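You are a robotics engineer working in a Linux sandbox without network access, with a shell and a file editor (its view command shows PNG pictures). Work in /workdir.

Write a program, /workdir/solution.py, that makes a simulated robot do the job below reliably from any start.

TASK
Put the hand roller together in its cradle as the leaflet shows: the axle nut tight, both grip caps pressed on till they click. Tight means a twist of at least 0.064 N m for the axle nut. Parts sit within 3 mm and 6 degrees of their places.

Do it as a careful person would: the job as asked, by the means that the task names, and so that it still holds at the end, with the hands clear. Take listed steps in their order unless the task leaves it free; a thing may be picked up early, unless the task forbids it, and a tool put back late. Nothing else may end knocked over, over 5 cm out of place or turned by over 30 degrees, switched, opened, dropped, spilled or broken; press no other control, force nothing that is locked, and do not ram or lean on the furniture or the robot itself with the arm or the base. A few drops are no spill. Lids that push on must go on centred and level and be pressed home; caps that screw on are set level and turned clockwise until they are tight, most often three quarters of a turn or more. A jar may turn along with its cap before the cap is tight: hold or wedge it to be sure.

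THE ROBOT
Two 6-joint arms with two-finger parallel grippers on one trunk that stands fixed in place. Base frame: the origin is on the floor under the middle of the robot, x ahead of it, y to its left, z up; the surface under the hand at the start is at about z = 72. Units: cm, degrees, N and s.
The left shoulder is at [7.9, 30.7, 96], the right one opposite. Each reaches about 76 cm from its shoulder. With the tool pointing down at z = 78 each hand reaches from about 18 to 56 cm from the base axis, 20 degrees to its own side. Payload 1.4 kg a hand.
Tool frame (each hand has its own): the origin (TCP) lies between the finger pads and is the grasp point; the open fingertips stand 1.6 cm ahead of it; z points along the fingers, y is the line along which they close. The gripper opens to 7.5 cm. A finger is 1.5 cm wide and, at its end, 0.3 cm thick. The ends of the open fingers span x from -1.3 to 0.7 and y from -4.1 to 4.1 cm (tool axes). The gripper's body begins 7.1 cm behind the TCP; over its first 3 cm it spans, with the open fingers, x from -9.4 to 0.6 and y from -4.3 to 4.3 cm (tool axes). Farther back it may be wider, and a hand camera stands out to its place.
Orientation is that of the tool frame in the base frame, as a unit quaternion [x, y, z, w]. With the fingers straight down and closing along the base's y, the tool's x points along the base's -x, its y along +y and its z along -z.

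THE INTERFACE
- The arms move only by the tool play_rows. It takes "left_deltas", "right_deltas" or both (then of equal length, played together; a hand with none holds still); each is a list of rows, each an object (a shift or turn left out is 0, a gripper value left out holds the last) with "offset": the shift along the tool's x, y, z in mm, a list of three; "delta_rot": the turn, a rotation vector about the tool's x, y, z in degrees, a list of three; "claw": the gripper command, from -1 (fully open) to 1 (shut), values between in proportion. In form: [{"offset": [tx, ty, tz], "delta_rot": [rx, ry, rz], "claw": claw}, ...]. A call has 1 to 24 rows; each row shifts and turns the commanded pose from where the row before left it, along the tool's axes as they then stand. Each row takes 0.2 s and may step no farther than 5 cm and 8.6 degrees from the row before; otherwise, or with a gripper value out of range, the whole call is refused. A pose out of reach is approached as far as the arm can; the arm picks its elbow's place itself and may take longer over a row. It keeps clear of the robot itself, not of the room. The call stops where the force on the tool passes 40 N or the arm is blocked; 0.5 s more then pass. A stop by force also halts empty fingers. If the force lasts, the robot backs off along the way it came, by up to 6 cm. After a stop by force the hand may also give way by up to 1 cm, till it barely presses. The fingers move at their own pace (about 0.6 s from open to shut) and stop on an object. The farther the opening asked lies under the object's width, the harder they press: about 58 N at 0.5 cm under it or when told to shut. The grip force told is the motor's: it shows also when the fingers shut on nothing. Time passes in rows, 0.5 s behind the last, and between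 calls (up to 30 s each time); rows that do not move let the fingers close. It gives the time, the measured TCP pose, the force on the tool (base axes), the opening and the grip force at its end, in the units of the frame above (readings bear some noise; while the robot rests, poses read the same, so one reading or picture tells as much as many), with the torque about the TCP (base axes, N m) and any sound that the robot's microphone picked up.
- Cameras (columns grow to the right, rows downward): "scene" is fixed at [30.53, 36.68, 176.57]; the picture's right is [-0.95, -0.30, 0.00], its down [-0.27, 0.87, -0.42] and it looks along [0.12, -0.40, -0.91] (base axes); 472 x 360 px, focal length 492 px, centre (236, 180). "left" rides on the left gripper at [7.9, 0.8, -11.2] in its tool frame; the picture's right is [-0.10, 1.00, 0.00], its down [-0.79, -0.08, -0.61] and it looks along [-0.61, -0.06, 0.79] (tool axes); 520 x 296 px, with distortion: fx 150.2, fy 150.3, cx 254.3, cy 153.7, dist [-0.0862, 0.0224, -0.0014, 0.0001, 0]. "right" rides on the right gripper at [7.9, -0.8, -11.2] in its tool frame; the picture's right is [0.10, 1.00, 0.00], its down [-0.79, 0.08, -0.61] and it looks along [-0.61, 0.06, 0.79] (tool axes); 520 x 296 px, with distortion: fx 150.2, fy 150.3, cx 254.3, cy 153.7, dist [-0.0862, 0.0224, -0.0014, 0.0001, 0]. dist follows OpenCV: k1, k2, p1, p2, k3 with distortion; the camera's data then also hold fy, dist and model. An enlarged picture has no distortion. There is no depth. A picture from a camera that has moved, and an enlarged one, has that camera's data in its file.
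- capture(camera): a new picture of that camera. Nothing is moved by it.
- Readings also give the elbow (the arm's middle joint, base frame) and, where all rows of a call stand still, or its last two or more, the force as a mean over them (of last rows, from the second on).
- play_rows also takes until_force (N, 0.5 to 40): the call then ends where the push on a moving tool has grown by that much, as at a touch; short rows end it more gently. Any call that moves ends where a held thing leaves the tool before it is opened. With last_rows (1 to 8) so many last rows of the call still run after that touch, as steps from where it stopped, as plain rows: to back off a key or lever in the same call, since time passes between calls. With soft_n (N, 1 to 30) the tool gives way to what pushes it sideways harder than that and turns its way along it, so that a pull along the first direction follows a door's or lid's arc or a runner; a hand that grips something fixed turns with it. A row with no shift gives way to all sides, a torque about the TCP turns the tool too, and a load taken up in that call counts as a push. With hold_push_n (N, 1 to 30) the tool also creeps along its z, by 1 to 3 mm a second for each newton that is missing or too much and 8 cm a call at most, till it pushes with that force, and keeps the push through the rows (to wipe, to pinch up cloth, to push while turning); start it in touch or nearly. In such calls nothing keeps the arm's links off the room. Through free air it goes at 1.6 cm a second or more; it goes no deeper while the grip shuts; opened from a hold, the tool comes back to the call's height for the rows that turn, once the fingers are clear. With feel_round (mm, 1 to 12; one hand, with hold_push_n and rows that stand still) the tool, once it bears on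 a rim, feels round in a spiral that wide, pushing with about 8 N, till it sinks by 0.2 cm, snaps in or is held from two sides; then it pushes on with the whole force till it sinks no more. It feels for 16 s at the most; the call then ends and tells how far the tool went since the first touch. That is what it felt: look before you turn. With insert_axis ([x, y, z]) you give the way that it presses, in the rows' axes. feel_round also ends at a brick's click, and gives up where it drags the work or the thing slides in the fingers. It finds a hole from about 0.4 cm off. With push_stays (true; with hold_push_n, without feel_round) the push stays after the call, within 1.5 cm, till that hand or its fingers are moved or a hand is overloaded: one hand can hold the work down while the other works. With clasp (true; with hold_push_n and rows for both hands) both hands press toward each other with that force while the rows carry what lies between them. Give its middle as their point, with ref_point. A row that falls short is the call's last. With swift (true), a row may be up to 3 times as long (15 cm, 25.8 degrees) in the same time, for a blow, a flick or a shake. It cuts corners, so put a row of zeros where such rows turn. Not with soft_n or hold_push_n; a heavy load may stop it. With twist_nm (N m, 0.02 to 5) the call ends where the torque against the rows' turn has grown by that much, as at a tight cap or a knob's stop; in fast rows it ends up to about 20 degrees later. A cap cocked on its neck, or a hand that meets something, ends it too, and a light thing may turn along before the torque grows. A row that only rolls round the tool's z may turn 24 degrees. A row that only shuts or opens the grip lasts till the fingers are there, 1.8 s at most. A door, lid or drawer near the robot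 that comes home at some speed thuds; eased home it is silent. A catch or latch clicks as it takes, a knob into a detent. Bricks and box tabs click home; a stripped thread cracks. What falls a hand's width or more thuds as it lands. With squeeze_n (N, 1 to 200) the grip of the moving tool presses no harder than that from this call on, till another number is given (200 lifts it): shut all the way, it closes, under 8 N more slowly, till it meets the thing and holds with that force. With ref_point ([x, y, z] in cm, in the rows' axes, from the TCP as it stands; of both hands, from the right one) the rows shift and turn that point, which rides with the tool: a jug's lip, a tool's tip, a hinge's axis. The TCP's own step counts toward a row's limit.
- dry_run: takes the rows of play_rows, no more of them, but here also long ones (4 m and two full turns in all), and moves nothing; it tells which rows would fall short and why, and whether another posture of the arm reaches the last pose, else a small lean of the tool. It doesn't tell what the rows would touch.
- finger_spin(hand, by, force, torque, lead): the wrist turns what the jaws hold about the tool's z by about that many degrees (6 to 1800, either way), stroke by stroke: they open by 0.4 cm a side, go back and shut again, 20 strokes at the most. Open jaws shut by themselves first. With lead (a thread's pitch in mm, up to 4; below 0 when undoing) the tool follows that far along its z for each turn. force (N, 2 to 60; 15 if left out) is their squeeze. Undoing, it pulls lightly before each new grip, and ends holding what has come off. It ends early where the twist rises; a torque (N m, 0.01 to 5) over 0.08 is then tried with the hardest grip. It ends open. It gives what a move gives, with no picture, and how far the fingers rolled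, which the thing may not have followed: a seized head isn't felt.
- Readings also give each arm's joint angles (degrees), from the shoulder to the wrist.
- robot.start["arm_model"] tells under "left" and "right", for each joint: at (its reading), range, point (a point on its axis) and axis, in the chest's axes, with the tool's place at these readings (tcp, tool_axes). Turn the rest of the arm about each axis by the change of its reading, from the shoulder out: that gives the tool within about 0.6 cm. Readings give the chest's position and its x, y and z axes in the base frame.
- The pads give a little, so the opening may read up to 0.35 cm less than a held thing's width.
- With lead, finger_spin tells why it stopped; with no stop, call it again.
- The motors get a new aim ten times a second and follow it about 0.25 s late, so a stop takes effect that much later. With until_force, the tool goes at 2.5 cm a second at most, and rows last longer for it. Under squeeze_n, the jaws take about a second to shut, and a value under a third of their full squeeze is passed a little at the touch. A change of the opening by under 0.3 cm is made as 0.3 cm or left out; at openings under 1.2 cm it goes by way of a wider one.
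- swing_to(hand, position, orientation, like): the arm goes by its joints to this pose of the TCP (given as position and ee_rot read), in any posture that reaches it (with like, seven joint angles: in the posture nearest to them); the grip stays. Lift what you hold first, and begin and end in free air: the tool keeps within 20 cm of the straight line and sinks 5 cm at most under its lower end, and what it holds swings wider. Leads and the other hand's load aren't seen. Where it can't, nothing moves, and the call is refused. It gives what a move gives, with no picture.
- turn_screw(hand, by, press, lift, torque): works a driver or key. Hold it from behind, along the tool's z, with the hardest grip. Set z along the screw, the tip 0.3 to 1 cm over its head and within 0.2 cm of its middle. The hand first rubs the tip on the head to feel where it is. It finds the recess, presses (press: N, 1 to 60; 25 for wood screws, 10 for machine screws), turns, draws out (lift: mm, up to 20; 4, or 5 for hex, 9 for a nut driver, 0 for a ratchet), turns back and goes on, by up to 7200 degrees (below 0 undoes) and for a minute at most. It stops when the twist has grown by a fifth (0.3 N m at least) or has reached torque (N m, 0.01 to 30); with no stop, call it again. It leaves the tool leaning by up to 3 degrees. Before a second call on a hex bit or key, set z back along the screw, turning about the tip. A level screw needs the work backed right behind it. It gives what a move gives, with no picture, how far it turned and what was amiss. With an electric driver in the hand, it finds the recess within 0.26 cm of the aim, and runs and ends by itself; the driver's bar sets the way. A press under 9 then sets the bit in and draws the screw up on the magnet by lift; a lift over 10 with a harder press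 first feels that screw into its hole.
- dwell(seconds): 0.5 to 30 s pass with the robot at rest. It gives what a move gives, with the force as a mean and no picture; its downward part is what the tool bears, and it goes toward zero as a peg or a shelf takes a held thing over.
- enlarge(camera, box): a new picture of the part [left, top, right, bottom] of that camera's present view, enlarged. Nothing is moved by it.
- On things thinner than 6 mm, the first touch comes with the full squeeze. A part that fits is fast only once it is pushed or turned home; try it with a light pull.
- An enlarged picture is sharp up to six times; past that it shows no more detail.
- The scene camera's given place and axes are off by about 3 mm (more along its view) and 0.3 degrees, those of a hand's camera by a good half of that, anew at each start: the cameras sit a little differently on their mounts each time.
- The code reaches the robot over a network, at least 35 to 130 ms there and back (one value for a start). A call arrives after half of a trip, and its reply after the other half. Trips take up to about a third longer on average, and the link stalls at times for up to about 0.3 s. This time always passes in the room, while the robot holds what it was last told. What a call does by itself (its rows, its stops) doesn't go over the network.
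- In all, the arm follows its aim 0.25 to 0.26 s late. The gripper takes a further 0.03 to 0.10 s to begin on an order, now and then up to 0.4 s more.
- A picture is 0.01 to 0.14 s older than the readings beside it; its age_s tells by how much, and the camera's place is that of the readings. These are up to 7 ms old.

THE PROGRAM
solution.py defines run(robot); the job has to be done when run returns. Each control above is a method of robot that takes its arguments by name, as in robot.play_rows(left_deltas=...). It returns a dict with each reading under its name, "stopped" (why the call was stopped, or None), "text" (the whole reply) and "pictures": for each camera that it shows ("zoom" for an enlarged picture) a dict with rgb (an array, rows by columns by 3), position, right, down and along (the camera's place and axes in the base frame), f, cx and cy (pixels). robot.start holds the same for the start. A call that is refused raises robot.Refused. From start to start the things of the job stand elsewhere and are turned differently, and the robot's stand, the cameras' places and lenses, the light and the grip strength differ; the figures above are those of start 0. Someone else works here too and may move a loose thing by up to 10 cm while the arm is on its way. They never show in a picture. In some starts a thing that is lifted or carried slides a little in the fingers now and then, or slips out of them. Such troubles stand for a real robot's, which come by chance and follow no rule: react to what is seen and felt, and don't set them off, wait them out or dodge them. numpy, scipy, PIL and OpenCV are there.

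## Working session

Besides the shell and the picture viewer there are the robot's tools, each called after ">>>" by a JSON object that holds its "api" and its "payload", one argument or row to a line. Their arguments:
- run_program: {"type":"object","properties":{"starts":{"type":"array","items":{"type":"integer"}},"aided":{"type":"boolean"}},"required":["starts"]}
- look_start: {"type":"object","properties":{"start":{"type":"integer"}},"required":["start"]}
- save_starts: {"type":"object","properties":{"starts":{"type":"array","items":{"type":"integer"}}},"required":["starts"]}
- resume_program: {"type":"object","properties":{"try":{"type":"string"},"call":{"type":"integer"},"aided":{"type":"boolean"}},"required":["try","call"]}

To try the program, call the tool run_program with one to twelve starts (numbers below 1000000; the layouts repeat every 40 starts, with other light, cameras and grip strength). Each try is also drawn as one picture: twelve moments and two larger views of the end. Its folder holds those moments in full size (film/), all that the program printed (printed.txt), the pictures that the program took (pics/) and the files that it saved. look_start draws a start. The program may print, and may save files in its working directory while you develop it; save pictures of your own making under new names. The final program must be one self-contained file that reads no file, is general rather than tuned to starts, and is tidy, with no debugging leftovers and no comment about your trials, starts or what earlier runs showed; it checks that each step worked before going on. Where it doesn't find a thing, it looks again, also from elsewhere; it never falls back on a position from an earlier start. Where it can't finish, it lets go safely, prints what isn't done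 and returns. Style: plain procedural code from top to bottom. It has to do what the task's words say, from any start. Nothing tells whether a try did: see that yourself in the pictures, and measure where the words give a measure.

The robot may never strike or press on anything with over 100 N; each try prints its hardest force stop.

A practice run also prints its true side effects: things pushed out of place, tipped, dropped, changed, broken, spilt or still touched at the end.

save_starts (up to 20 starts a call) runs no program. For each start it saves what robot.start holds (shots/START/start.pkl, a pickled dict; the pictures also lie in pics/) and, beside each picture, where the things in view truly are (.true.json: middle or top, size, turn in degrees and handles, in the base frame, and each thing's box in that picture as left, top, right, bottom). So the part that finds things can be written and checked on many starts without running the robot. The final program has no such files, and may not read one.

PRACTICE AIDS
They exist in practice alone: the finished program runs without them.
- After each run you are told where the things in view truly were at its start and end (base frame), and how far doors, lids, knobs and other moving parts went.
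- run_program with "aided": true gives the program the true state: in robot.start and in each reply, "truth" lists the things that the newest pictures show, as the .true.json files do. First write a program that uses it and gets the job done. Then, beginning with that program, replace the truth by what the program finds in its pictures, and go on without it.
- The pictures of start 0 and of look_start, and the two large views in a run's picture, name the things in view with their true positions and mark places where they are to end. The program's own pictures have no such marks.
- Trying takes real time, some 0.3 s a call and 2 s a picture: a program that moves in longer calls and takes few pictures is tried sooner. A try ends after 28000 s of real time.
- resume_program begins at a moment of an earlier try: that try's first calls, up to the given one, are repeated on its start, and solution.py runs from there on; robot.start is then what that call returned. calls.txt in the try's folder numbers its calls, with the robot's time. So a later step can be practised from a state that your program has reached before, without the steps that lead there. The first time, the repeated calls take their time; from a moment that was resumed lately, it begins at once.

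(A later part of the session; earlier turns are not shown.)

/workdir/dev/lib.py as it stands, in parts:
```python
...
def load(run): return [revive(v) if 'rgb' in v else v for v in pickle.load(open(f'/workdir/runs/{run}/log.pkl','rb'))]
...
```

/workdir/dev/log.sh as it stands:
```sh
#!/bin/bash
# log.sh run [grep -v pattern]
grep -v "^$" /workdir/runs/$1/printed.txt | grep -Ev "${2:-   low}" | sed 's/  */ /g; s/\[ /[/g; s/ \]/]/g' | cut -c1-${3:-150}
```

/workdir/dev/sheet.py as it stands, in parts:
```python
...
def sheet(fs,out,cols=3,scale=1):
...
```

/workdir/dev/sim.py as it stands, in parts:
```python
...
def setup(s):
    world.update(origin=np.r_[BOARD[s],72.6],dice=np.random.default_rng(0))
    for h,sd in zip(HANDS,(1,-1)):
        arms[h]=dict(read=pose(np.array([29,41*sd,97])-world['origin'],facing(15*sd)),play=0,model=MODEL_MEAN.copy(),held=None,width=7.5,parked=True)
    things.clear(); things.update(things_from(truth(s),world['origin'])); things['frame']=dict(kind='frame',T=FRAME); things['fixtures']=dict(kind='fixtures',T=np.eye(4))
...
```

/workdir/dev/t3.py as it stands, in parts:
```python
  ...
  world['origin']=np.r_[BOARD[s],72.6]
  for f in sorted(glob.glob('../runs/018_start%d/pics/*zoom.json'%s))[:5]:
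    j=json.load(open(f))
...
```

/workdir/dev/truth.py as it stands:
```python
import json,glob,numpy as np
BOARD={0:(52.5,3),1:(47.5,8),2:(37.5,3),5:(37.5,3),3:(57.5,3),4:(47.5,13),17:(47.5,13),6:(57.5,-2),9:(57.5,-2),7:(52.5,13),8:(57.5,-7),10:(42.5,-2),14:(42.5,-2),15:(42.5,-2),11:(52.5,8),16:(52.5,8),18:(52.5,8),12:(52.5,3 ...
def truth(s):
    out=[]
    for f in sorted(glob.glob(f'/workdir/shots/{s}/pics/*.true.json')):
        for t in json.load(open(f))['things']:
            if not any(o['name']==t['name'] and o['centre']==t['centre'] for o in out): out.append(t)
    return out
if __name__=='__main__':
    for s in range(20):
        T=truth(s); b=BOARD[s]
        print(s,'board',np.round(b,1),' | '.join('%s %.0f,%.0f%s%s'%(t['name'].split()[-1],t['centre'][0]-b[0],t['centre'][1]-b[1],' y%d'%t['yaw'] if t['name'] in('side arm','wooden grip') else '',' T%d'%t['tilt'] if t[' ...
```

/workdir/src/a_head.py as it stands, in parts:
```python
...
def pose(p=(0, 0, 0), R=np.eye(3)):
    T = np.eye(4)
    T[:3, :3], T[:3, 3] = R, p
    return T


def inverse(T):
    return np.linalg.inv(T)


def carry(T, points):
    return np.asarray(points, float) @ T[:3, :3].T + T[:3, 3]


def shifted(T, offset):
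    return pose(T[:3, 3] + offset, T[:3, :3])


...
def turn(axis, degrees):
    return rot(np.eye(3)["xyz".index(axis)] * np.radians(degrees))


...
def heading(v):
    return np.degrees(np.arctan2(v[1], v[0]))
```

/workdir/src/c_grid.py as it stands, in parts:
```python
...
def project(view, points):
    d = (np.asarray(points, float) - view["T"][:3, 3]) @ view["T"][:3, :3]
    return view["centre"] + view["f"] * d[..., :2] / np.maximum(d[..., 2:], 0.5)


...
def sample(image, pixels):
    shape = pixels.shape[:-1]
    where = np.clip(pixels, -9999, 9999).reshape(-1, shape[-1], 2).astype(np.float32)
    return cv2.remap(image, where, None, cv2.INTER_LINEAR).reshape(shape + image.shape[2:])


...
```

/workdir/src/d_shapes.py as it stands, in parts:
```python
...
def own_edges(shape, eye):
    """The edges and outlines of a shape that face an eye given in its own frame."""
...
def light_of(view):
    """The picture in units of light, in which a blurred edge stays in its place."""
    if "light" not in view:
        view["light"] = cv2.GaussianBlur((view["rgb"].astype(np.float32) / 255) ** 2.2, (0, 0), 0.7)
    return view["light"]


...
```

```bash
cd /workdir; dev/log.sh 033_start2 "^ *$" 250 | head -90; python3 - <<'E'
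import pickle
L=pickle.load(open('/workdir/runs/033_start2/log.pkl','rb'))
for t in L[-1]['truth']: print(t)
E
```

```text
 1184 CHECKPOINT end 937
 1193 frame 0.76 [5.5 6.07 0.1] tilt 0.8 yaw -90.0
 1193 PLAN near cap right [0. -0. -1.] [0.01 0.01 -1.]
 1207 hover near cap 0.95 [-0.18 -0.25 -0.07 -0.02 0.01 -0.]
 1213 at grasp [0.09 0.48 -0.13 0. -0.01 0.03] [-0.5 -0.5 0.4]
 1216 shut 1.32 14.90 [1.4 1. 1.1]
 1216 in fingers 1.00 [-0.04 -0.02 -0.11 0.03 0.02 -0.] [0.03 0. 1.72]
 1218 hold 1 1.00 [0.08 -0.01 -0.13] [-0.01 0.15 -0.] 1.32
 1224 hold 1 0.90 [0.18 -0. -0.27] [-0.03 -0.25 0.] 1.32
 1226 low 2.53 lag 0.00 [2.46 -2.47] [-10.3 -10.7 -1.] 1.32
 1226 low 2.18 lag 0.25 [2.31 -0.32] [1.7 1.4 0.4] 1.32
 1227 low 1.49 lag 0.16 [0.61 -0.46] [0.9 0.6 0.7] 1.32
 1228 low 1.33 lag 0.15 [0.78 -0.26] [7.4 6.9 0.2] 1.32
 1232 lined up [0.03 0.14]
 1233 low 1.01 lag -0.35 [-0.17 0.27] [2.1 1.1 0.1] 1.32
 1234 low 0.85 lag 0.00 [-0.07 0.58] [2. 1.9 1.8] 1.32
 1235 low 0.78 lag 0.13 [0.03 0.6] [1.1 0.9 -0.5] 1.32
 1236 low 0.35 lag 0.00 [0.07 0.62] [11.2 8.9 -0.5] 1.32
 1236 hold 1 0.77 [-0.14 -0.01 0.23] [0.02 0.01 -0.] 1.32
 1237 low 0.17 lag 0.00 [0.08 0.53] [2.3 1.6 -0.2] 1.32
 1238 low 0.17 lag 0.15 [0.12 0.58] [2. 1.4 1.5] 1.32
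 1238 low 0.14 lag 0.27 [-0.63 -0.01] [-9.6 -9.4 1.3] 1.32
 1252 frame 0.78 [5.49 6.04 0.13] tilt 0.7 yaw -89.9
 1252 seated near cap [0.87 0.87 0.87 0.86 0.4 0.36 0.41 0.4 0.2 0.] [0. 0.03 0.13]
0.13316636602248177
 1270 low 2.12 lag 0.00 [1.63 2.25] [8.7 -5.3 1.4] 0.00
 1271 low 1.58 lag 0.06 [0.98 1.17] [-0.4 1.3 2.4] 0.00
 1272 low 0.89 lag 0.00 [0.93 0.81] [10.1 -7.4 0.6] 0.00
 1273 low 0.70 lag 0.00 [0.53 0.93] [-1.7 0.8 0.8] 0.00
 1276 lined up [0.05 0.04]
 1277 low 0.42 lag -0.34 [0.79 -0.12] [0.5 0.1 1.1] 0.00
 1278 low 0.28 lag 0.00 [0.71 -0.02] [8.3 -5. 1.5] 0.00
 1278 low -0.15 lag 0.00 [-0.83 -1.06] [10.8 -6.3 0.3] 0.00
 1279 low -0.23 lag 0.12 [-1.03 -0.53] [2.5 -1.5 -0.2] 0.00
 1280 low -0.25 lag 0.30 [-1.14 -0.81] [1.6 -0.4 1.1] 0.00
 1281 low -0.27 lag 0.48 [-1.01 -0.78] [1.5 -1.2 2.5] 0.00
 1282 low -0.33 lag 0.62 [-1.1 -0.57] [-11.4 8.6 2.1] 0.00
 1283 low -0.31 lag 0.83 [-0.25 -1.04] [-3.5 2.7 2.4] 0.00
 1284 push 4.00 [-1.6 0.7 7.1] [-0.48 -0.06 -0.8 0.14 -0.08 -0.11] None
 1286 push 8.00 [0.3 -0.5 10.7] [-0.75 0.45 -1.6 0.2 0.17 -0.22] None
 1288 NOTE 1033 heard: snap
 1288 push 12.00 [-1.3 1.2 13.5] [-1.06 1.31 -3.1 0.42 0.22 -0.21] None
 1290 push 16.00 [-0.8 1. 17.9] [-1.58 1.28 -4.01 0.31 0.67 -0.21] None
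 1292 push 20.00 [-1.1 1.5 21.2] [-2.22 1. -4.51 0.39 0.81 -0.35] None
 1294 push 24.00 [2.5 -2. 24.3] [-4.05 2.4 -6.61 0.75 1.25 -0.45] None
 1296 push 28.00 [-1.9 3. 27.2] [-4.13 2.68 -8.61 1.02 1.55 -0.33] None
 1310 frame 0.79 [5.51 6.07 0.1] tilt 0.8 yaw -90.0
 1310 seated near cap [0.75 0.74 0.75 0.4 0.29 0.36 0.35 0.36 0.15 0.] [0.02 0. 0.05]
0.05492932424895702
{'name': 'nylon bush', 'centre': [43.1, 9.1, 80.6], 'size': [3.0, 2.9, 1.5], 'yaw': 59.0, 'tilt': 180, 'foot_top_z': [79.8, 81.3]}
{'name': 'rubber sleeve', 'centre': [43.2, 9.1, 77.1], 'size': [3.8, 3.8, 7.0], 'yaw': -24.0, 'tilt': 0, 'foot_top_z': [73.6, 80.6]}
{'name': 'wooden grip', 'centre': [43.0, -2.1, 77.1], 'size': [10.4, 2.6, 2.2], 'yaw': 90.0, 'tilt': 0, 'foot_top_z': [76.0, 78.2]}
{'name': 'side arm', 'centre': [43.0, 1.4, 79.9], 'size': [17.6, 2.2, 3.4], 'yaw': -90.0, 'tilt': 0, 'foot_top_z': [78.2, 81.7]}
{'name': 'axle nut', 'centre': [43.1, 9.1, 82.2], 'size': [2.2, 2.2, 1.0], 'yaw': 49.0, 'tilt': 0, 'foot_top_z': [81.7, 82.7]}
{'name': 'grip cap', 'centre': [37.5, -11.7, 75.8], 'size': [1.4, 1.4, 1.2], 'yaw': 136.0, 'tilt': 0, 'foot_top_z': [75.2, 76.4]}
{'name': 'grip cap', 'centre': [35.9, -19.2, 73.2], 'size': [1.4, 1.4, 1.2], 'yaw': 135.0, 'tilt': 0, 'foot_top_z': [72.6, 73.8]}
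{'name': 'roller frame', 'centre': [43.0, 1.4, 77.7], 'size': [17.6, 2.2, 10.2], 'yaw': -90.0, 'tilt': 0, 'foot_top_z': [72.6, 82.8]}
{'name': 'project board', 'centre': [37.5, 3.0, 74.3], 'size': [78.0, 33.0, 4.5], 'yaw': -90.0, 'tilt': 0, 'foot_top_z': [72.0, 76.5]}
{'name': 'hand roller leaflet', 'centre': [70.5, 10.2, 85.3], 'size': [42.0, 19.3, 26.5], 'yaw': -100.0, 'tilt': 0, 'foot_top_z': [72.0, 98.5]}
{'name': 'grip cap', 'centre': [43.2, 1.0, 81.6], 'size': [1.4, 1.4, 1.2], 'yaw': -100.0, 'tilt': 1, 'foot_top_z': [81.0, 82.3]}
{'name': 'grip cap', 'centre': [43.0, 1.3, 79.2], 'size': [1.4, 1.4, 1.2], 'yaw': -100.0, 'tilt': 0, 'foot_top_z': [78.6, 79.8]}
{'name': 'grip cap', 'centre': [42.9, 1.3, 79.9], 'size': [1.4, 1.4, 1.2], 'yaw': -100.0, 'tilt': 1, 'foot_top_z': [79.3, 80.5]}
```

```bash
cd /workdir; python3 dev/truth.py; cat dev/sheet.py; python3 - <<'E'
import sys; sys.path.insert(0,'dev')
from sheet import sheet
import cv2,glob,json
ims=[]
for s in range(20):
    f=glob.glob(f'shots/{s}/pics/*scene.png')[0]
    im=cv2.imread(f)[:,:,::-1].copy(); j=json.load(open(f[:-4]+'.json'))
    cv2.putText(im,str(s),(5,20),0,0.7,(255,255,0),2); ims.append(cv2.resize(im,None,fx=0.8,fy=0.8,interpolation=cv2.INTER_AREA))
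    print(s,j['position'],j['along'],j['f'])
sheet(ims,'/workdir/pics/a.png',5)
E
```

```text
0 board [52.5  3. ] bush 1,3 | core -12,18 | sleeve -5,-6 | bush 4,24 T180 | grip -2,-24 y-63 | arm -14,7 y-117 | nut -12,-36 | cap -12,-17 | cap -4,-32
1 board [47.5  8. ] bush 4,16 | core -15,6 | sleeve -4,6 | bush 4,24 T180 | grip -5,-27 y99 | arm -16,-11 y-76 | nut -2,-36 | cap -4,-7 | cap -2,-1
2 board [37.5  3. ] bush -14,20 | core -10,-2 | sleeve -11,12 | bush 4,24 T180 | grip -2,6 y143 | arm 2,34 y35 | nut -16,-15 | cap 0,-15 | cap -2,-22 | leaflet 33,7
3 board [57.5  3. ] bush -6,32 | core -3,19 | sleeve -3,-4 | bush 4,24 T180 | grip -5,-35 y135 | arm -16,5 y94 | nut -11,-13
4 board [47.5 13. ] bush 3,11 | core 2,32 | sleeve -2,16 | bush 4,24 T180 | grip 2,-30 y-32 | arm -8,3 y39 T6 | nut 2,6 | cap 1,-10 | cap -13,-22
5 board [37.5  3. ] bush -3,3 | core 2,16 | sleeve -7,33 | bush 4,24 T180 | grip -12,-18 y-68 | arm -7,15 y-126 | nut 4,-35 | cap -7,-32 | cap -0,-28 | leaflet 32,-3
6 board [57.5 -2. ] bush -5,32 | core -14,18 | sleeve -12,28 | bush 4,24 T180 | grip -17,-14 y99 T14 | arm -9,1 y135 T7 | nut -6,-12
7 board [52.5 13. ] bush -8,22 | core -13,24 | sleeve -4,-2 | bush 4,24 T180 | grip -15,-14 y-148 | arm -9,7 y8 | nut -1,-22 | cap 2,1 | cap -13,-21
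8 board [57.5 -7. ] bush 2,-15 | core -2,34 | sleeve -2,18 | grip -12,-15 y-30 | arm -7,0 y13 T5 | nut -17,15 T22 | cap -8,-32 | cap -3,-10
9 board [57.5 -2. ] bush -14,16 | core -14,11 | sleeve -13,1 | bush 4,24 T180 | grip 1,-34 y-30 | arm -4,-1 y-110 T5 | nut -7,-35 | cap -14,-27 | cap -11,-23
10 board [42.5 -2. ] bush -16,-11 | core -16,19 | sleeve -7,-5 | bush 4,24 T180 | grip -0,-5 y73 | arm -6,11 y100 | nut -7,-33 | cap -13,-7 | cap -12,-24
11 board [52.5  8. ] bush -3,8 | core -14,6 | sleeve -8,31 | bush 4,24 T180 | grip -11,-28 y-8 | arm -20,-5 y89 T90 | nut 2,-29
12 board [52.5  3. ] bush -1,23 | core -7,28 | sleeve -14,3 | bush 4,24 T180 | grip -12,-20 y86 | arm -7,-4 y-16 | nut -7,2 | cap -4,-18 | cap -17,-22
13 board [47.5 -7. ] bush -17,-7 T19 | core 0,12 | sleeve 2,33 | bush 4,24 T180 | grip -0,-12 y-114 | arm -8,-8 y80 | nut -0,-2 | cap 4,10 | cap -3,-23
14 board [42.5 -2. ] bush 3,12 | core -15,-3 | sleeve -8,13 | bush 4,24 T180 | grip -14,-14 y-7 | arm -9,-1 y-90 | nut 1,-10 | cap -19,-25 T180 | cap 1,-4
15 board [42.5 -2. ] bush -3,-13 | core -16,-5 | sleeve 3,34 | bush 4,24 T180 | grip 4,-24 y-82 | arm -4,12 y-91 | nut -1,-32 | cap -1,-27 | cap -14,5
16 board [52.5  8. ] bush -7,28 | core -1,-6 | sleeve -13,20 | bush 4,24 T180 | grip 0,-25 y37 | arm -1,6 y-80 | nut -15,-1 | cap -13,-31
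17 board [47.5 13. ] bush -17,14 T20 | core -13,7 | sleeve -1,-10 | bush 4,24 T180 | grip -4,-24 y89 | arm -5,29 y-97 | nut -15,-27 | cap -11,-35 | cap -17,-4 T87
18 board [52.5  8. ] bush -16,-8 | core -2,28 | sleeve -12,32 | bush 4,24 T180 | grip -6,-35 y-133 | arm -6,8 y117 | nut -14,-21 | cap -14,-2
19 board [52.5  3. ] bush -16,-6 | core -6,31 | sleeve -13,11 | bush 4,24 T180 | grip -13,-19 y125 | arm -2,7 y-87 | nut -3,1 | cap -2,-8 | cap -16,-0
import sys
from PIL import Image
def sheet(fs,out,cols=3,scale=1):
    ims=[Image.open(f).convert('RGB') if isinstance(f,str) else Image.fromarray(f) for f in fs]
    ims=[im.resize((int(im.width*scale),int(im.height*scale)),Image.BICUBIC) if scale!=1 else im for im in ims]
    w=max(i.width for i in ims);h=max(i.height for i in ims)
    cols=min(cols,len(ims))
    rows=(len(ims)+cols-1)//cols
    S=Image.new('RGB',(w*cols,h*rows))
    for i,im in enumerate(ims): S.paste(im,((i%cols)*w,(i//cols)*h))
    S.save(out)
if __name__=='__main__':
    sheet(sys.argv[4:],sys.argv[1],int(sys.argv[2]),float(sys.argv[3]))
0 [30.53, 36.68, 176.57] [0.124, -0.3977, -0.9091] 492.1
1 [24.83, 22.47, 179.87] [0.1996, -0.2293, -0.9527] 437.5
2 [10.22, 73.9, 145.93] [0.2366, -0.6549, -0.7177] 450.7
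3 [9.46, 39.16, 166.9] [0.3272, -0.3639, -0.8721] 346.0
4 [4.34, 72.28, 135.45] [0.4916, -0.654, -0.575] 490.4
5 [-48.74, 77.22, 212.23] [0.4639, -0.4738, -0.7486] 494.5
6 [34.49, -3.85, 188.21] [0.0418, 0.1326, -0.9903] 354.5
7 [42.17, 72.48, 156.43] [0.0701, -0.6345, -0.7697] 452.0
8 [15.29, -65.81, 148.86] [0.4386, 0.566, -0.6981] 455.5
9 [28.88, 0.92, 179.9] [0.2172, 0.006, -0.9761] 394.4
10 [11.65, 64.97, 135.52] [0.2861, -0.774, -0.5648] 416.7
11 [23.71, 9.08, 182.32] [0.1927, -0.13, -0.9726] 394.2
12 [35.21, -26.36, 174.86] [0.1447, 0.31, -0.9397] 447.0
13 [23.09, 26.15, 174.51] [0.1356, -0.2685, -0.9537] 443.9
14 [8.61, 66.41, 131.61] [0.2875, -0.7795, -0.5565] 468.2
15 [19.39, 72.21, 136.49] [0.2478, -0.7751, -0.5812] 450.5
16 [36.28, 115.0, 153.6] [0.0908, -0.8284, -0.5528] 494.5
17 [-2.02, 91.98, 104.03] [0.4745, -0.8586, -0.1942] 426.5
18 [-16.56, 96.39, 158.41] [0.4692, -0.6761, -0.5681] 494.5
19 [9.98, 67.55, 139.76] [0.4458, -0.6667, -0.5973] 471.5
```

View /workdir/pics/a.png

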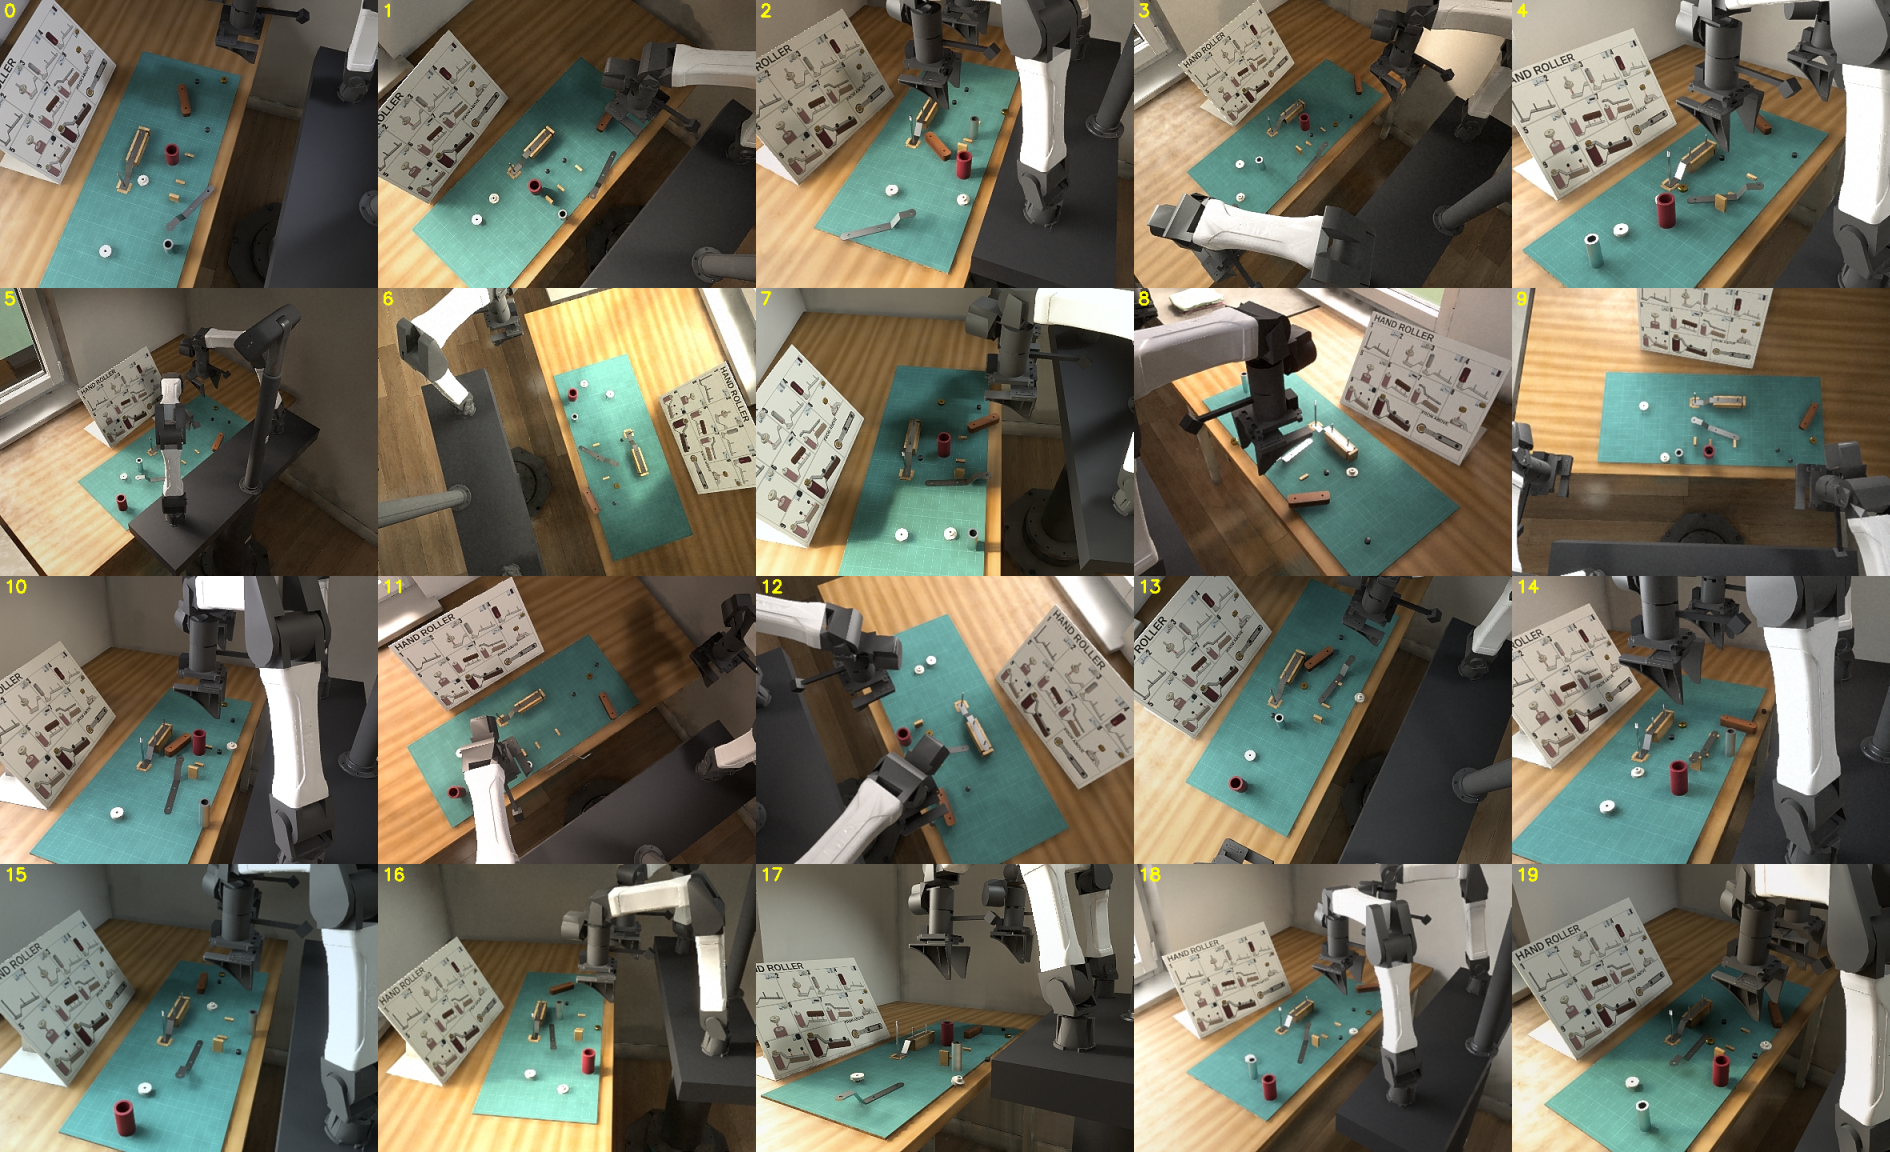

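```bash
cd /workdir/dev; python3 - <<'E'
from lib import *
L=[v for v in load('018_start14') if v['tag']=='survey']
for v in L: print(v['hand'],v['fixed'],v['T'][:3,3],v['T'][:3,2],v['f'],v['rgb'].shape)
sheet([v['rgb'] for v in L],'/workdir/pics/a.png',3)
L=[v for v in load('018_start11') if v['tag']=='survey']
sheet([v['rgb'] for v in L],'/workdir/pics/b.png',3)
E
```

```text
left True [-2.73 34.87 27.47] [ 0.61 -0.07 -0.79] 289.8 (295, 520, 3)
left True [-16.9   34.7   27.75] [ 0.51 -0.07 -0.86] 289.9 (295, 520, 3)
left True [-16.84  21.6   27.77] [ 0.54 -0.05 -0.84] 289.8 (295, 520, 3)
left True [-2.99 20.47 27.39] [ 0.61 -0.07 -0.79] 289.9 (295, 520, 3)
left True [-4.28  3.19 26.67] [ 0.62  0.29 -0.73] 289.8 (295, 520, 3)
left True [-16.83   6.87  27.31] [ 0.52 -0.03 -0.85] 289.8 (295, 520, 3)
right True [-17.56  -7.26  27.98] [ 0.52  0.06 -0.85] 289.9 (295, 520, 3)
right False [-0.96 -3.45 25.54] [ 0.61 -0.22 -0.76] 288.6 (295, 520, 3)
right False [ -2.86 -20.83  28.02] [ 0.66  0.07 -0.75] 288.6 (295, 520, 3)
right True [-16.65 -21.23  27.83] [ 0.51  0.05 -0.86] 289.8 (295, 520, 3)
right True [-16.77 -34.7   27.85] [ 0.52  0.08 -0.85] 289.9 (295, 520, 3)
right True [ -3.38 -35.44  27.97] [ 0.63  0.06 -0.78] 289.8 (295, 520, 3)
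```

View /workdir/pics/a.png

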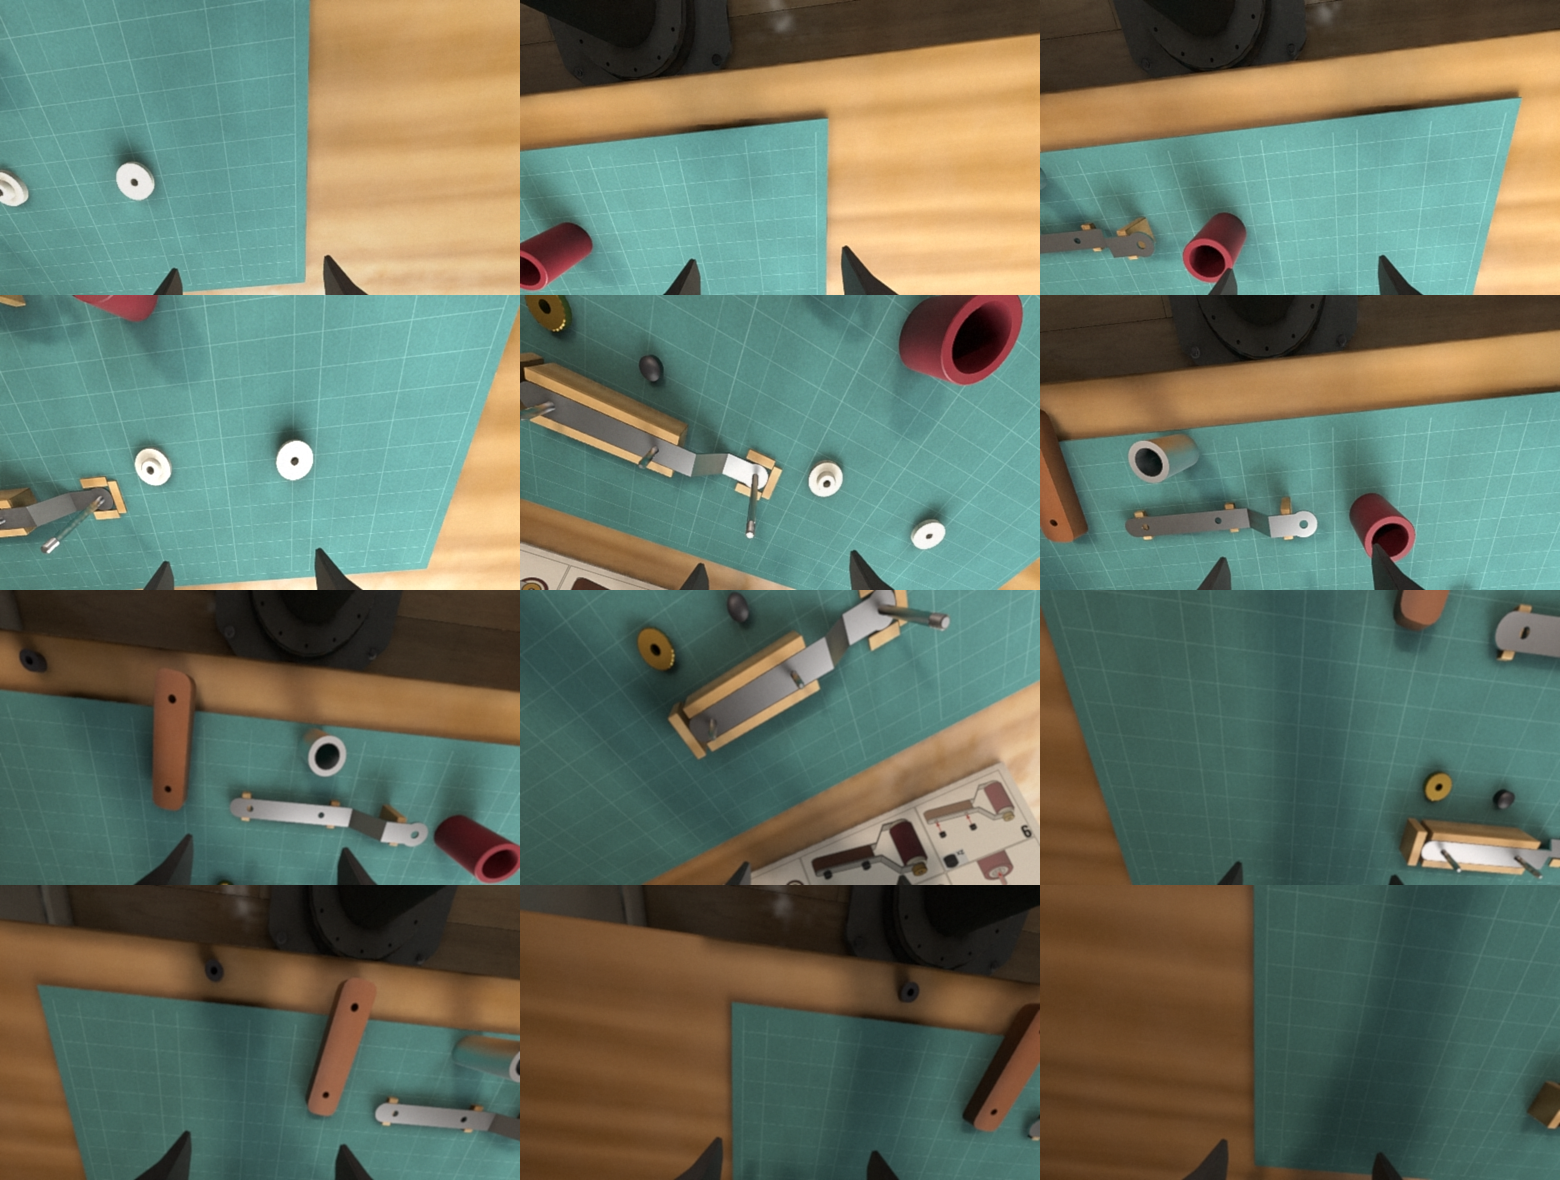

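View /workdir/pics/b.png

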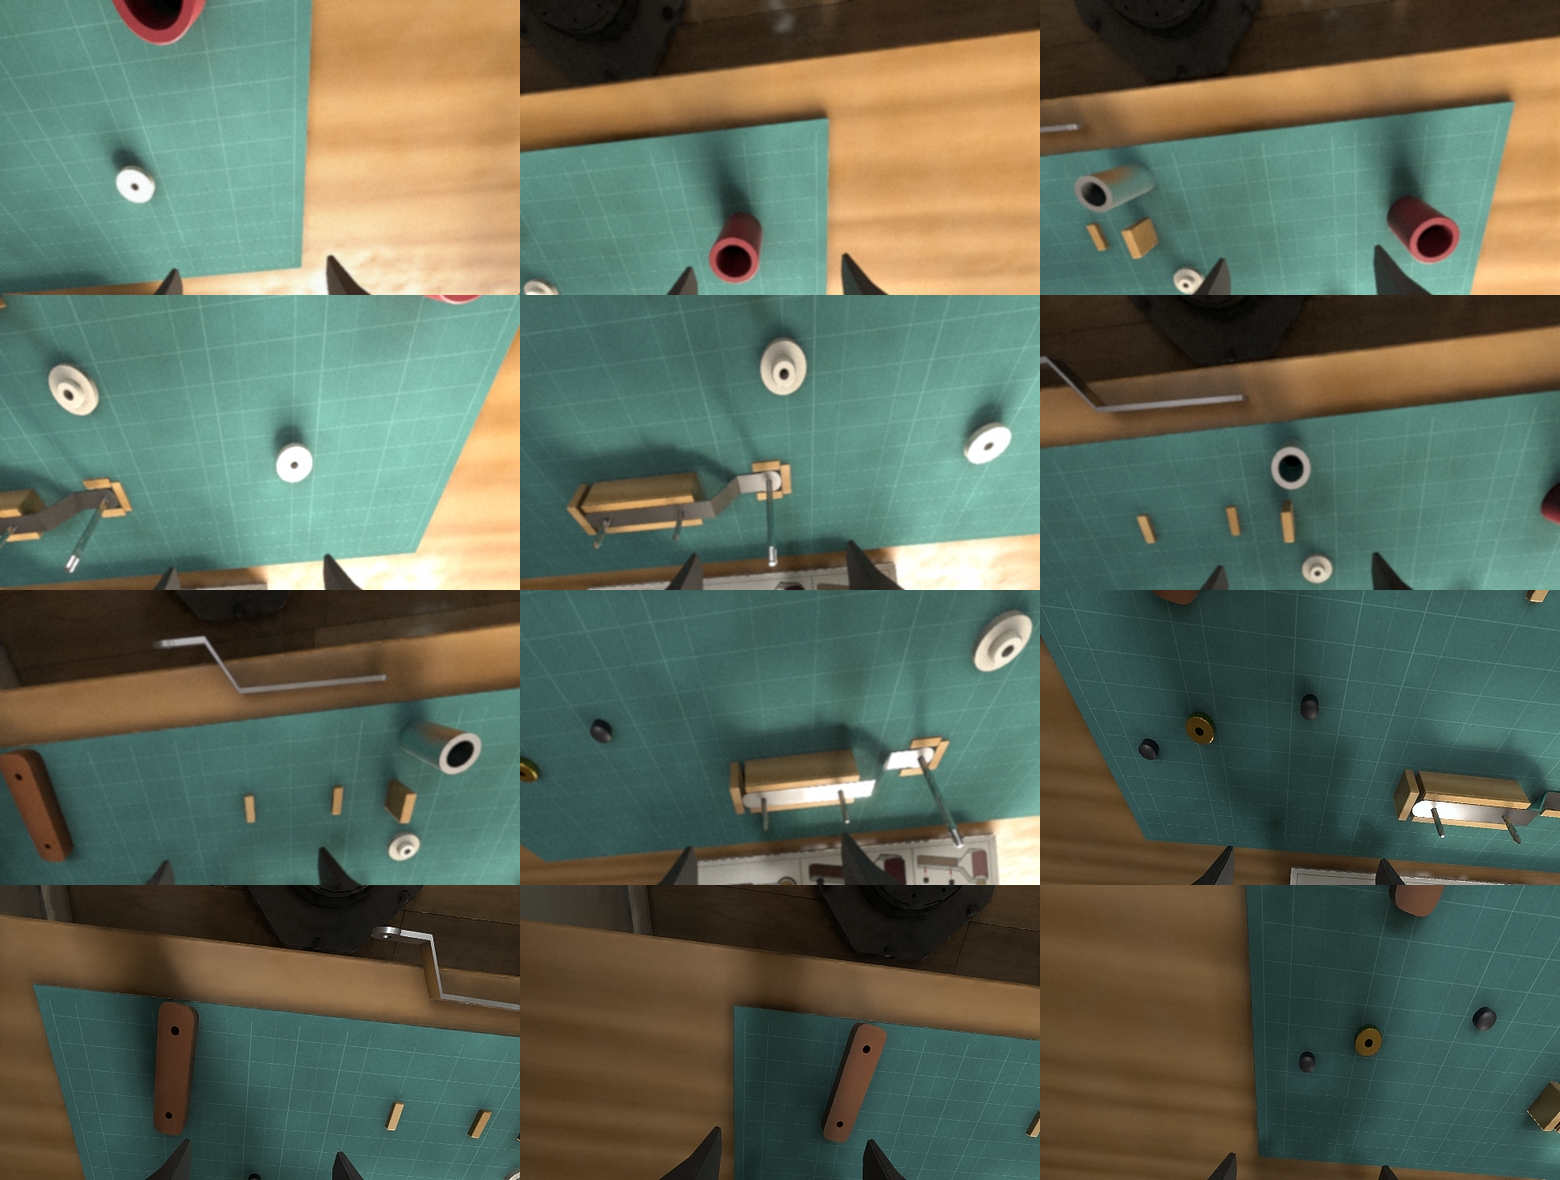

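```bash
cd /workdir; cat > src/g_search.py <<'E'
# ---------------------------------------------------------------- finding the parts
# The pictures' edges are laid on level planes, where the outline of each kind of part is
# sought in each stance and direction.  The best matches are then fitted and compared.

CELL, LEVEL, WAYS = 0.2, 0.25, 12
FIELD_CORNER, FIELD_SIZE = np.array([-32.0, -52.0]), (290, 520)


def resting(kind, R):
    """The pose, turned so, of a part that rests on the mat with its middle over the origin."""
    shape = SHAPES[kind]
    return pose(-R @ shape["middle"] * [1, 1, 0] - (shape["corners"] @ R[2]).min() * UP, R)


def stances(kind, *turns):
    return [resting(kind, turn(axis, degrees)) for axis, degrees in turns]


STANCES = dict(
    bush=stances("bush", ("x", 0), ("x", 180), ("x", 135)), core=stances("core", ("x", 0), ("x", 90)),
    sleeve=stances("sleeve", ("x", 0), ("x", 90)), nut=stances("nut", ("x", 0), ("x", 90)),
    cap=stances("cap", ("x", 0), ("x", 180), ("x", 90)), grip=stances("grip", ("x", 0), ("x", 90)),
    arm=stances("arm", ("x", 0), ("x", 90), ("x", -90)) + [resting("arm", turn("y", 10.2) @ turn("x", 180))])


def edge_layers(view):
    """The picture's edges as they fall on the mat's plane round the camera, one layer for each direction."""
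    eye = view["T"][:3, 3]
    ground = np.dstack([*np.mgrid[-260:260, -260:260] * 0.1, np.zeros((520, 520))]) + eye * [1, 1, 0]
    pixels = project(view, ground)
    free = np.ones(view["teal"].shape, np.uint8)
    for finger in FINGER:
        for side in (1, -1):
            outline = project(view, carry(view["tool"], (finger + [0, view["width"] / 2, 0]) * [1, side, 1]))
            cv2.fillConvexPoly(free, cv2.convexHull(outline.astype(np.int32)), 0)
    shown = sample(cv2.erode(free, np.ones((9, 9), np.uint8), borderValue=0).astype(np.float32), pixels)
    image = sample(np.log(light_of(view) ** 0.45 + 0.1), pixels)
    gx, gy = np.gradient(image, axis=(0, 1))
    twice = np.sum(gy * gy - gx * gx, 2) - 2j * np.sum(gx * gy, 2)
    strength = np.clip((np.sqrt(np.abs(twice)) - 0.025) / 0.05, 0, 1) * shown * (1 - sample(view["inner"], pixels))
    turned = (np.angle(twice)[None] - 2 * np.pi * np.arange(WAYS)[:, None, None] / WAYS).astype(np.float32)
    return eye, shown, strength * np.maximum(np.cos(turned), 0) ** 3


def edge_field(layers, level, way):
    """How clearly the views agree on an edge at a height and in a direction, cell by cell."""
    total, count = 0, 0.7
    for eye, shown, strengths in layers:
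        scale = 10 * eye[2] / (eye[2] - level * LEVEL)
        x, y = (FIELD_CORNER - eye[:2]) * scale + 260
        M = np.array([[scale * CELL, 0, y], [0, scale * CELL, x]])
        seen, strength = (cv2.warpAffine(image, M, FIELD_SIZE[::-1], flags=cv2.INTER_LINEAR | cv2.WARP_INVERSE_MAP)
                          for image in (shown, strengths[way]))
        total, count = total + strength, count + seen
    return total / count


def outline_matches(layers, fields, kind, T):
    """How well the outline of a part turned and raised as T matches, shifted to each cell."""
    points, tangents = own_edges(SHAPES[kind], carry(inverse(T), 100 * UP))
    points, tangents = carry(T, points), tangents @ T[:3, :3].T
    level = np.nonzero(np.abs(tangents[:, 2]) < 0.8)[0]
    level = level[::len(level) // 70 + 1]
    score = np.zeros((FIELD_SIZE[0] - 100, FIELD_SIZE[1] - 100), np.float32)
    for (x, y, z), tangent in zip(points[level], tangents[level]):
        key = (round(z / LEVEL), round(heading(tangent) * WAYS / 180) % WAYS)
        if key not in fields:
            fields[key] = edge_field(layers, *key)
        i, j = 50 + round(x / CELL), 50 + round(y / CELL)
        score += fields[key][i:i + score.shape[0], j:j + score.shape[1]]
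    return score / len(level)


def likely_poses(layers, fields, kind, stance, count):
    """The best matches for a kind of part in one stance."""
    upright = SHAPES[kind]["round"] and abs(stance[2, 2]) > 0.99
    length = np.ptp(SHAPES[kind]["corners"], axis=0).max()
    yaws = [0] if upright else np.arange(0, 360 if kind in ("arm", "bush", "cap") else 180, min(50 / length, 20))
    poses = [pose(z * UP, turn("z", yaw)) @ stance for yaw in yaws for z in (TABLE, 0) + (0.7, 1.4) * (kind == "arm")]
    best, which = 0, 0
    for k, T in enumerate(poses):
        score = outline_matches(layers, fields, kind, T)
        best, which = np.maximum(best, score), np.where(score > best, k, which)
    peaks = np.argwhere(best == cv2.dilate(best, np.ones((9, 9), np.uint8)))
    peaks = peaks[np.argsort(-best[tuple(peaks.T)])[:count]]
    return [(best[i, j], shifted(poses[which[i, j]], np.r_[FIELD_CORNER + CELL * (np.array([i, j]) + 50), 0])) for i, j in peaks]
E
cd dev; cat > t_det.py <<'E'
from sim import *
def survey(s):
    L=load('018_start%d'%s); return [v for v in L if v['tag']=='survey']
if __name__=='__main__':
  for s in map(int,sys.argv[1:]):
    V=survey(s); setup(s); tr={k:(t['kind'],carry(t['T'],SHAPES[t['kind']]['middle'])) for k,t in things.items()}
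    t=time.time(); layers=[edge_layers(v) for v in V]; fields={}
    print('start',s,'%.1f'%(time.time()-t))
    for kind in STANCES:
        for n,st in enumerate(STANCES[kind]):
            t=time.time(); c=likely_poses(layers,fields,kind,st,4)
            def tag(T):
                m=carry(T,SHAPES[kind]['middle']); d,k=min((np.linalg.norm(m-p),k) for k,(kk,p) in tr.items())
                return '%s%s'%('*' if tr[k][0]==kind and d<1 else '', k.split()[-1] if d<3 else '%.0f,%.0f'%tuple(m[:2]))
            print('  ',kind,n,'%.1fs'%(time.time()-t),' '.join('%.2f %s |'%(sc,tag(T)) for sc,T in c))
E
python3 t_det.py 14 11 17
```

```text
start 14 1.1
   bush 0 1.1s 0.43 *bush | 0.22 *bush | 0.20 -9,-8 | 0.19 cap |
   bush 1 0.5s 0.50 *bush | 0.44 *bush | 0.21 -9,13 | 0.21 -9,-8 |
   bush 2 2.0s 0.45 *bush | 0.41 *bush | 0.25 -9,-15 | 0.24 cap |
   core 0 0.6s 0.63 *core | 0.44 sleeve | 0.24 1,10 | 0.22 3,-11 |
   core 1 0.1s 0.36 -15,-19 | 0.35 -15,-9 | 0.34 -14,-1 | 0.33 -14,-7 |
   sleeve 0 0.0s 0.61 *sleeve | 0.21 core | 0.15 -18,-22 | 0.14 -21,-30 |
   sleeve 1 1.4s 0.41 -18,-19 | 0.41 -18,-9 | 0.41 -18,-22 | 0.40 cap |
   nut 0 0.0s 0.28 bush | 0.26 arm | 0.25 -9,-8 | 0.22 5,-8 |
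   nut 1 0.3s 0.39 -17,-2 | 0.39 -20,-14 | 0.37 -17,24 | 0.35 -17,28 |
   cap 0 0.0s 0.46 *cap | 0.25 -10,5 | 0.22 bush | 0.21 cap |
   cap 1 0.0s 0.45 *cap | 0.25 bush | 0.23 -10,5 | 0.17 core |
   cap 2 0.1s 0.43 -20,-14 | 0.41 -17,25 | 0.40 -17,38 | 0.40 -17,34 |
   grip 0 0.2s 0.59 *grip | 0.42 -19,24 | 0.42 -19,25 | 0.39 -19,30 |
   grip 1 0.2s 0.43 -18,-30 | 0.43 -18,-31 | 0.42 -18,-22 | 0.42 -18,-28 |
   arm 0 2.5s 0.51 *arm | 0.37 -9,-7 | 0.36 arm | 0.32 -9,3 |
   arm 1 1.5s 0.57 -18,-20 | 0.57 -19,30 | 0.57 -18,12 | 0.57 -18,15 |
   arm 2 1.4s 0.59 -18,-9 | 0.58 -19,24 | 0.57 -19,25 | 0.57 -19,23 |
   arm 3 2.0s 0.37 arm | 0.32 -9,-4 | 0.32 -9,-7 | 0.31 -16,5 |
start 11 1.6
   bush 0 1.3s 0.46 *bush | 0.26 nut | 0.23 -8,31 | 0.18 *bush |
   bush 1 0.5s 0.50 *bush | 0.48 *bush | 0.25 -8,31 | 0.25 nut |
   bush 2 1.8s 0.51 *bush | 0.46 *bush | 0.30 -16,-28 | 0.28 -7,-29 |
   core 0 0.7s 0.63 *core | 0.44 sleeve | 0.18 1,26 | 0.18 -1,-31 |
   core 1 0.2s 0.37 4,-6 | 0.35 5,-4 | 0.33 -19,22 | 0.32 8,-5 |
   sleeve 0 0.0s 0.65 *sleeve | 0.19 core | 0.15 -20,-10 | 0.14 3,-7 |
   sleeve 1 2.3s 0.40 7,-5 | 0.39 7,-8 | 0.38 -18,7 | 0.38 -18,21 |
   nut 0 0.0s 0.55 *nut | 0.33 bush | 0.25 4,7 | 0.24 5,6 |
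   nut 1 0.4s 0.45 -9,0 | 0.45 -9,-8 | 0.41 -17,23 | 0.41 -17,22 |
   cap 0 0.0s 0.34 -1,-21 | 0.33 4,-34 | 0.29 nut | 0.29 -10,0 |
   cap 1 0.0s 0.31 bush | 0.26 4,-34 | 0.25 -10,-8 | 0.25 nut |
   cap 2 0.1s 0.51 -9,0 | 0.48 -9,-8 | 0.43 -17,25 | 0.43 -17,23 |
   grip 0 0.4s 0.56 *grip | 0.43 -19,21 | 0.43 -19,22 | 0.43 -19,20 |
   grip 1 0.2s 0.56 arm | 0.53 -18,-3 | 0.51 -18,-0 | 0.50 -18,-8 |
   arm 0 3.3s 0.43 -17,1 | 0.43 -17,-1 | 0.43 arm | 0.42 -17,-4 |
   arm 1 1.5s 0.60 -19,24 | 0.59 -19,23 | 0.59 -19,26 | 0.59 -19,20 |
   arm 2 1.3s 0.61 *arm | 0.60 -19,19 | 0.58 -19,21 | 0.58 -19,22 |
   arm 3 2.0s 0.46 arm | 0.45 -17,-2 | 0.43 -17,0 | 0.43 -17,2 |
start 17 0.9
   bush 0 1.0s 0.35 *bush | 0.32 nut | 0.21 *bush | 0.18 -3,-21 |
   bush 1 0.5s 0.50 *bush | 0.39 *bush | 0.34 nut | 0.27 -4,-28 |
   bush 2 2.0s 0.44 *bush | 0.37 *bush | 0.35 nut | 0.34 -4,-29 |
   core 0 0.6s 0.56 *core | 0.36 sleeve | 0.22 bush | 0.21 nut |
   core 1 0.1s 0.40 grip | 0.39 grip | 0.34 5,-7 | 0.32 grip |
   sleeve 0 0.0s 0.64 *sleeve | 0.17 core | 0.15 -18,18 | 0.15 3,-6 |
   sleeve 1 1.7s 0.43 6,-8 | 0.42 -18,-35 | 0.41 -18,-8 | 0.39 -18,8 |
   nut 0 0.0s 0.60 *nut | 0.30 bush | 0.30 -6,21 | 0.29 5,6 |
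   nut 1 0.4s 0.45 -9,1 | 0.44 -9,-8 | 0.43 -17,26 | 0.41 5,8 |
   cap 0 0.0s 0.42 *cap | 0.41 *cap | 0.27 nut | 0.27 -10,0 |
   cap 1 0.0s 0.37 *cap | 0.34 *cap | 0.27 bush | 0.24 -10,-8 |
   cap 2 0.1s 0.52 -9,0 | 0.51 *cap | 0.48 -9,-8 | 0.43 -17,26 |
   grip 0 0.3s 0.61 *grip | 0.43 -19,30 | 0.42 -19,32 | 0.42 -19,27 |
   grip 1 0.2s 0.45 -19,32 | 0.45 4,-5 | 0.41 -19,10 | 0.41 -21,-24 |
   arm 0 2.6s 0.48 *arm | 0.36 -6,23 | 0.36 -6,24 | 0.33 5,-3 |
   arm 1 1.4s 0.59 -19,26 | 0.59 -18,-10 | 0.58 -19,29 | 0.58 -18,-13 |
   arm 2 1.4s 0.60 -18,18 | 0.57 -19,24 | 0.57 -19,26 | 0.57 -19,23 |
   arm 3 2.1s 0.36 6,-2 | 0.33 -17,21 | 0.33 -18,24 | 0.32 -17,6 |
```

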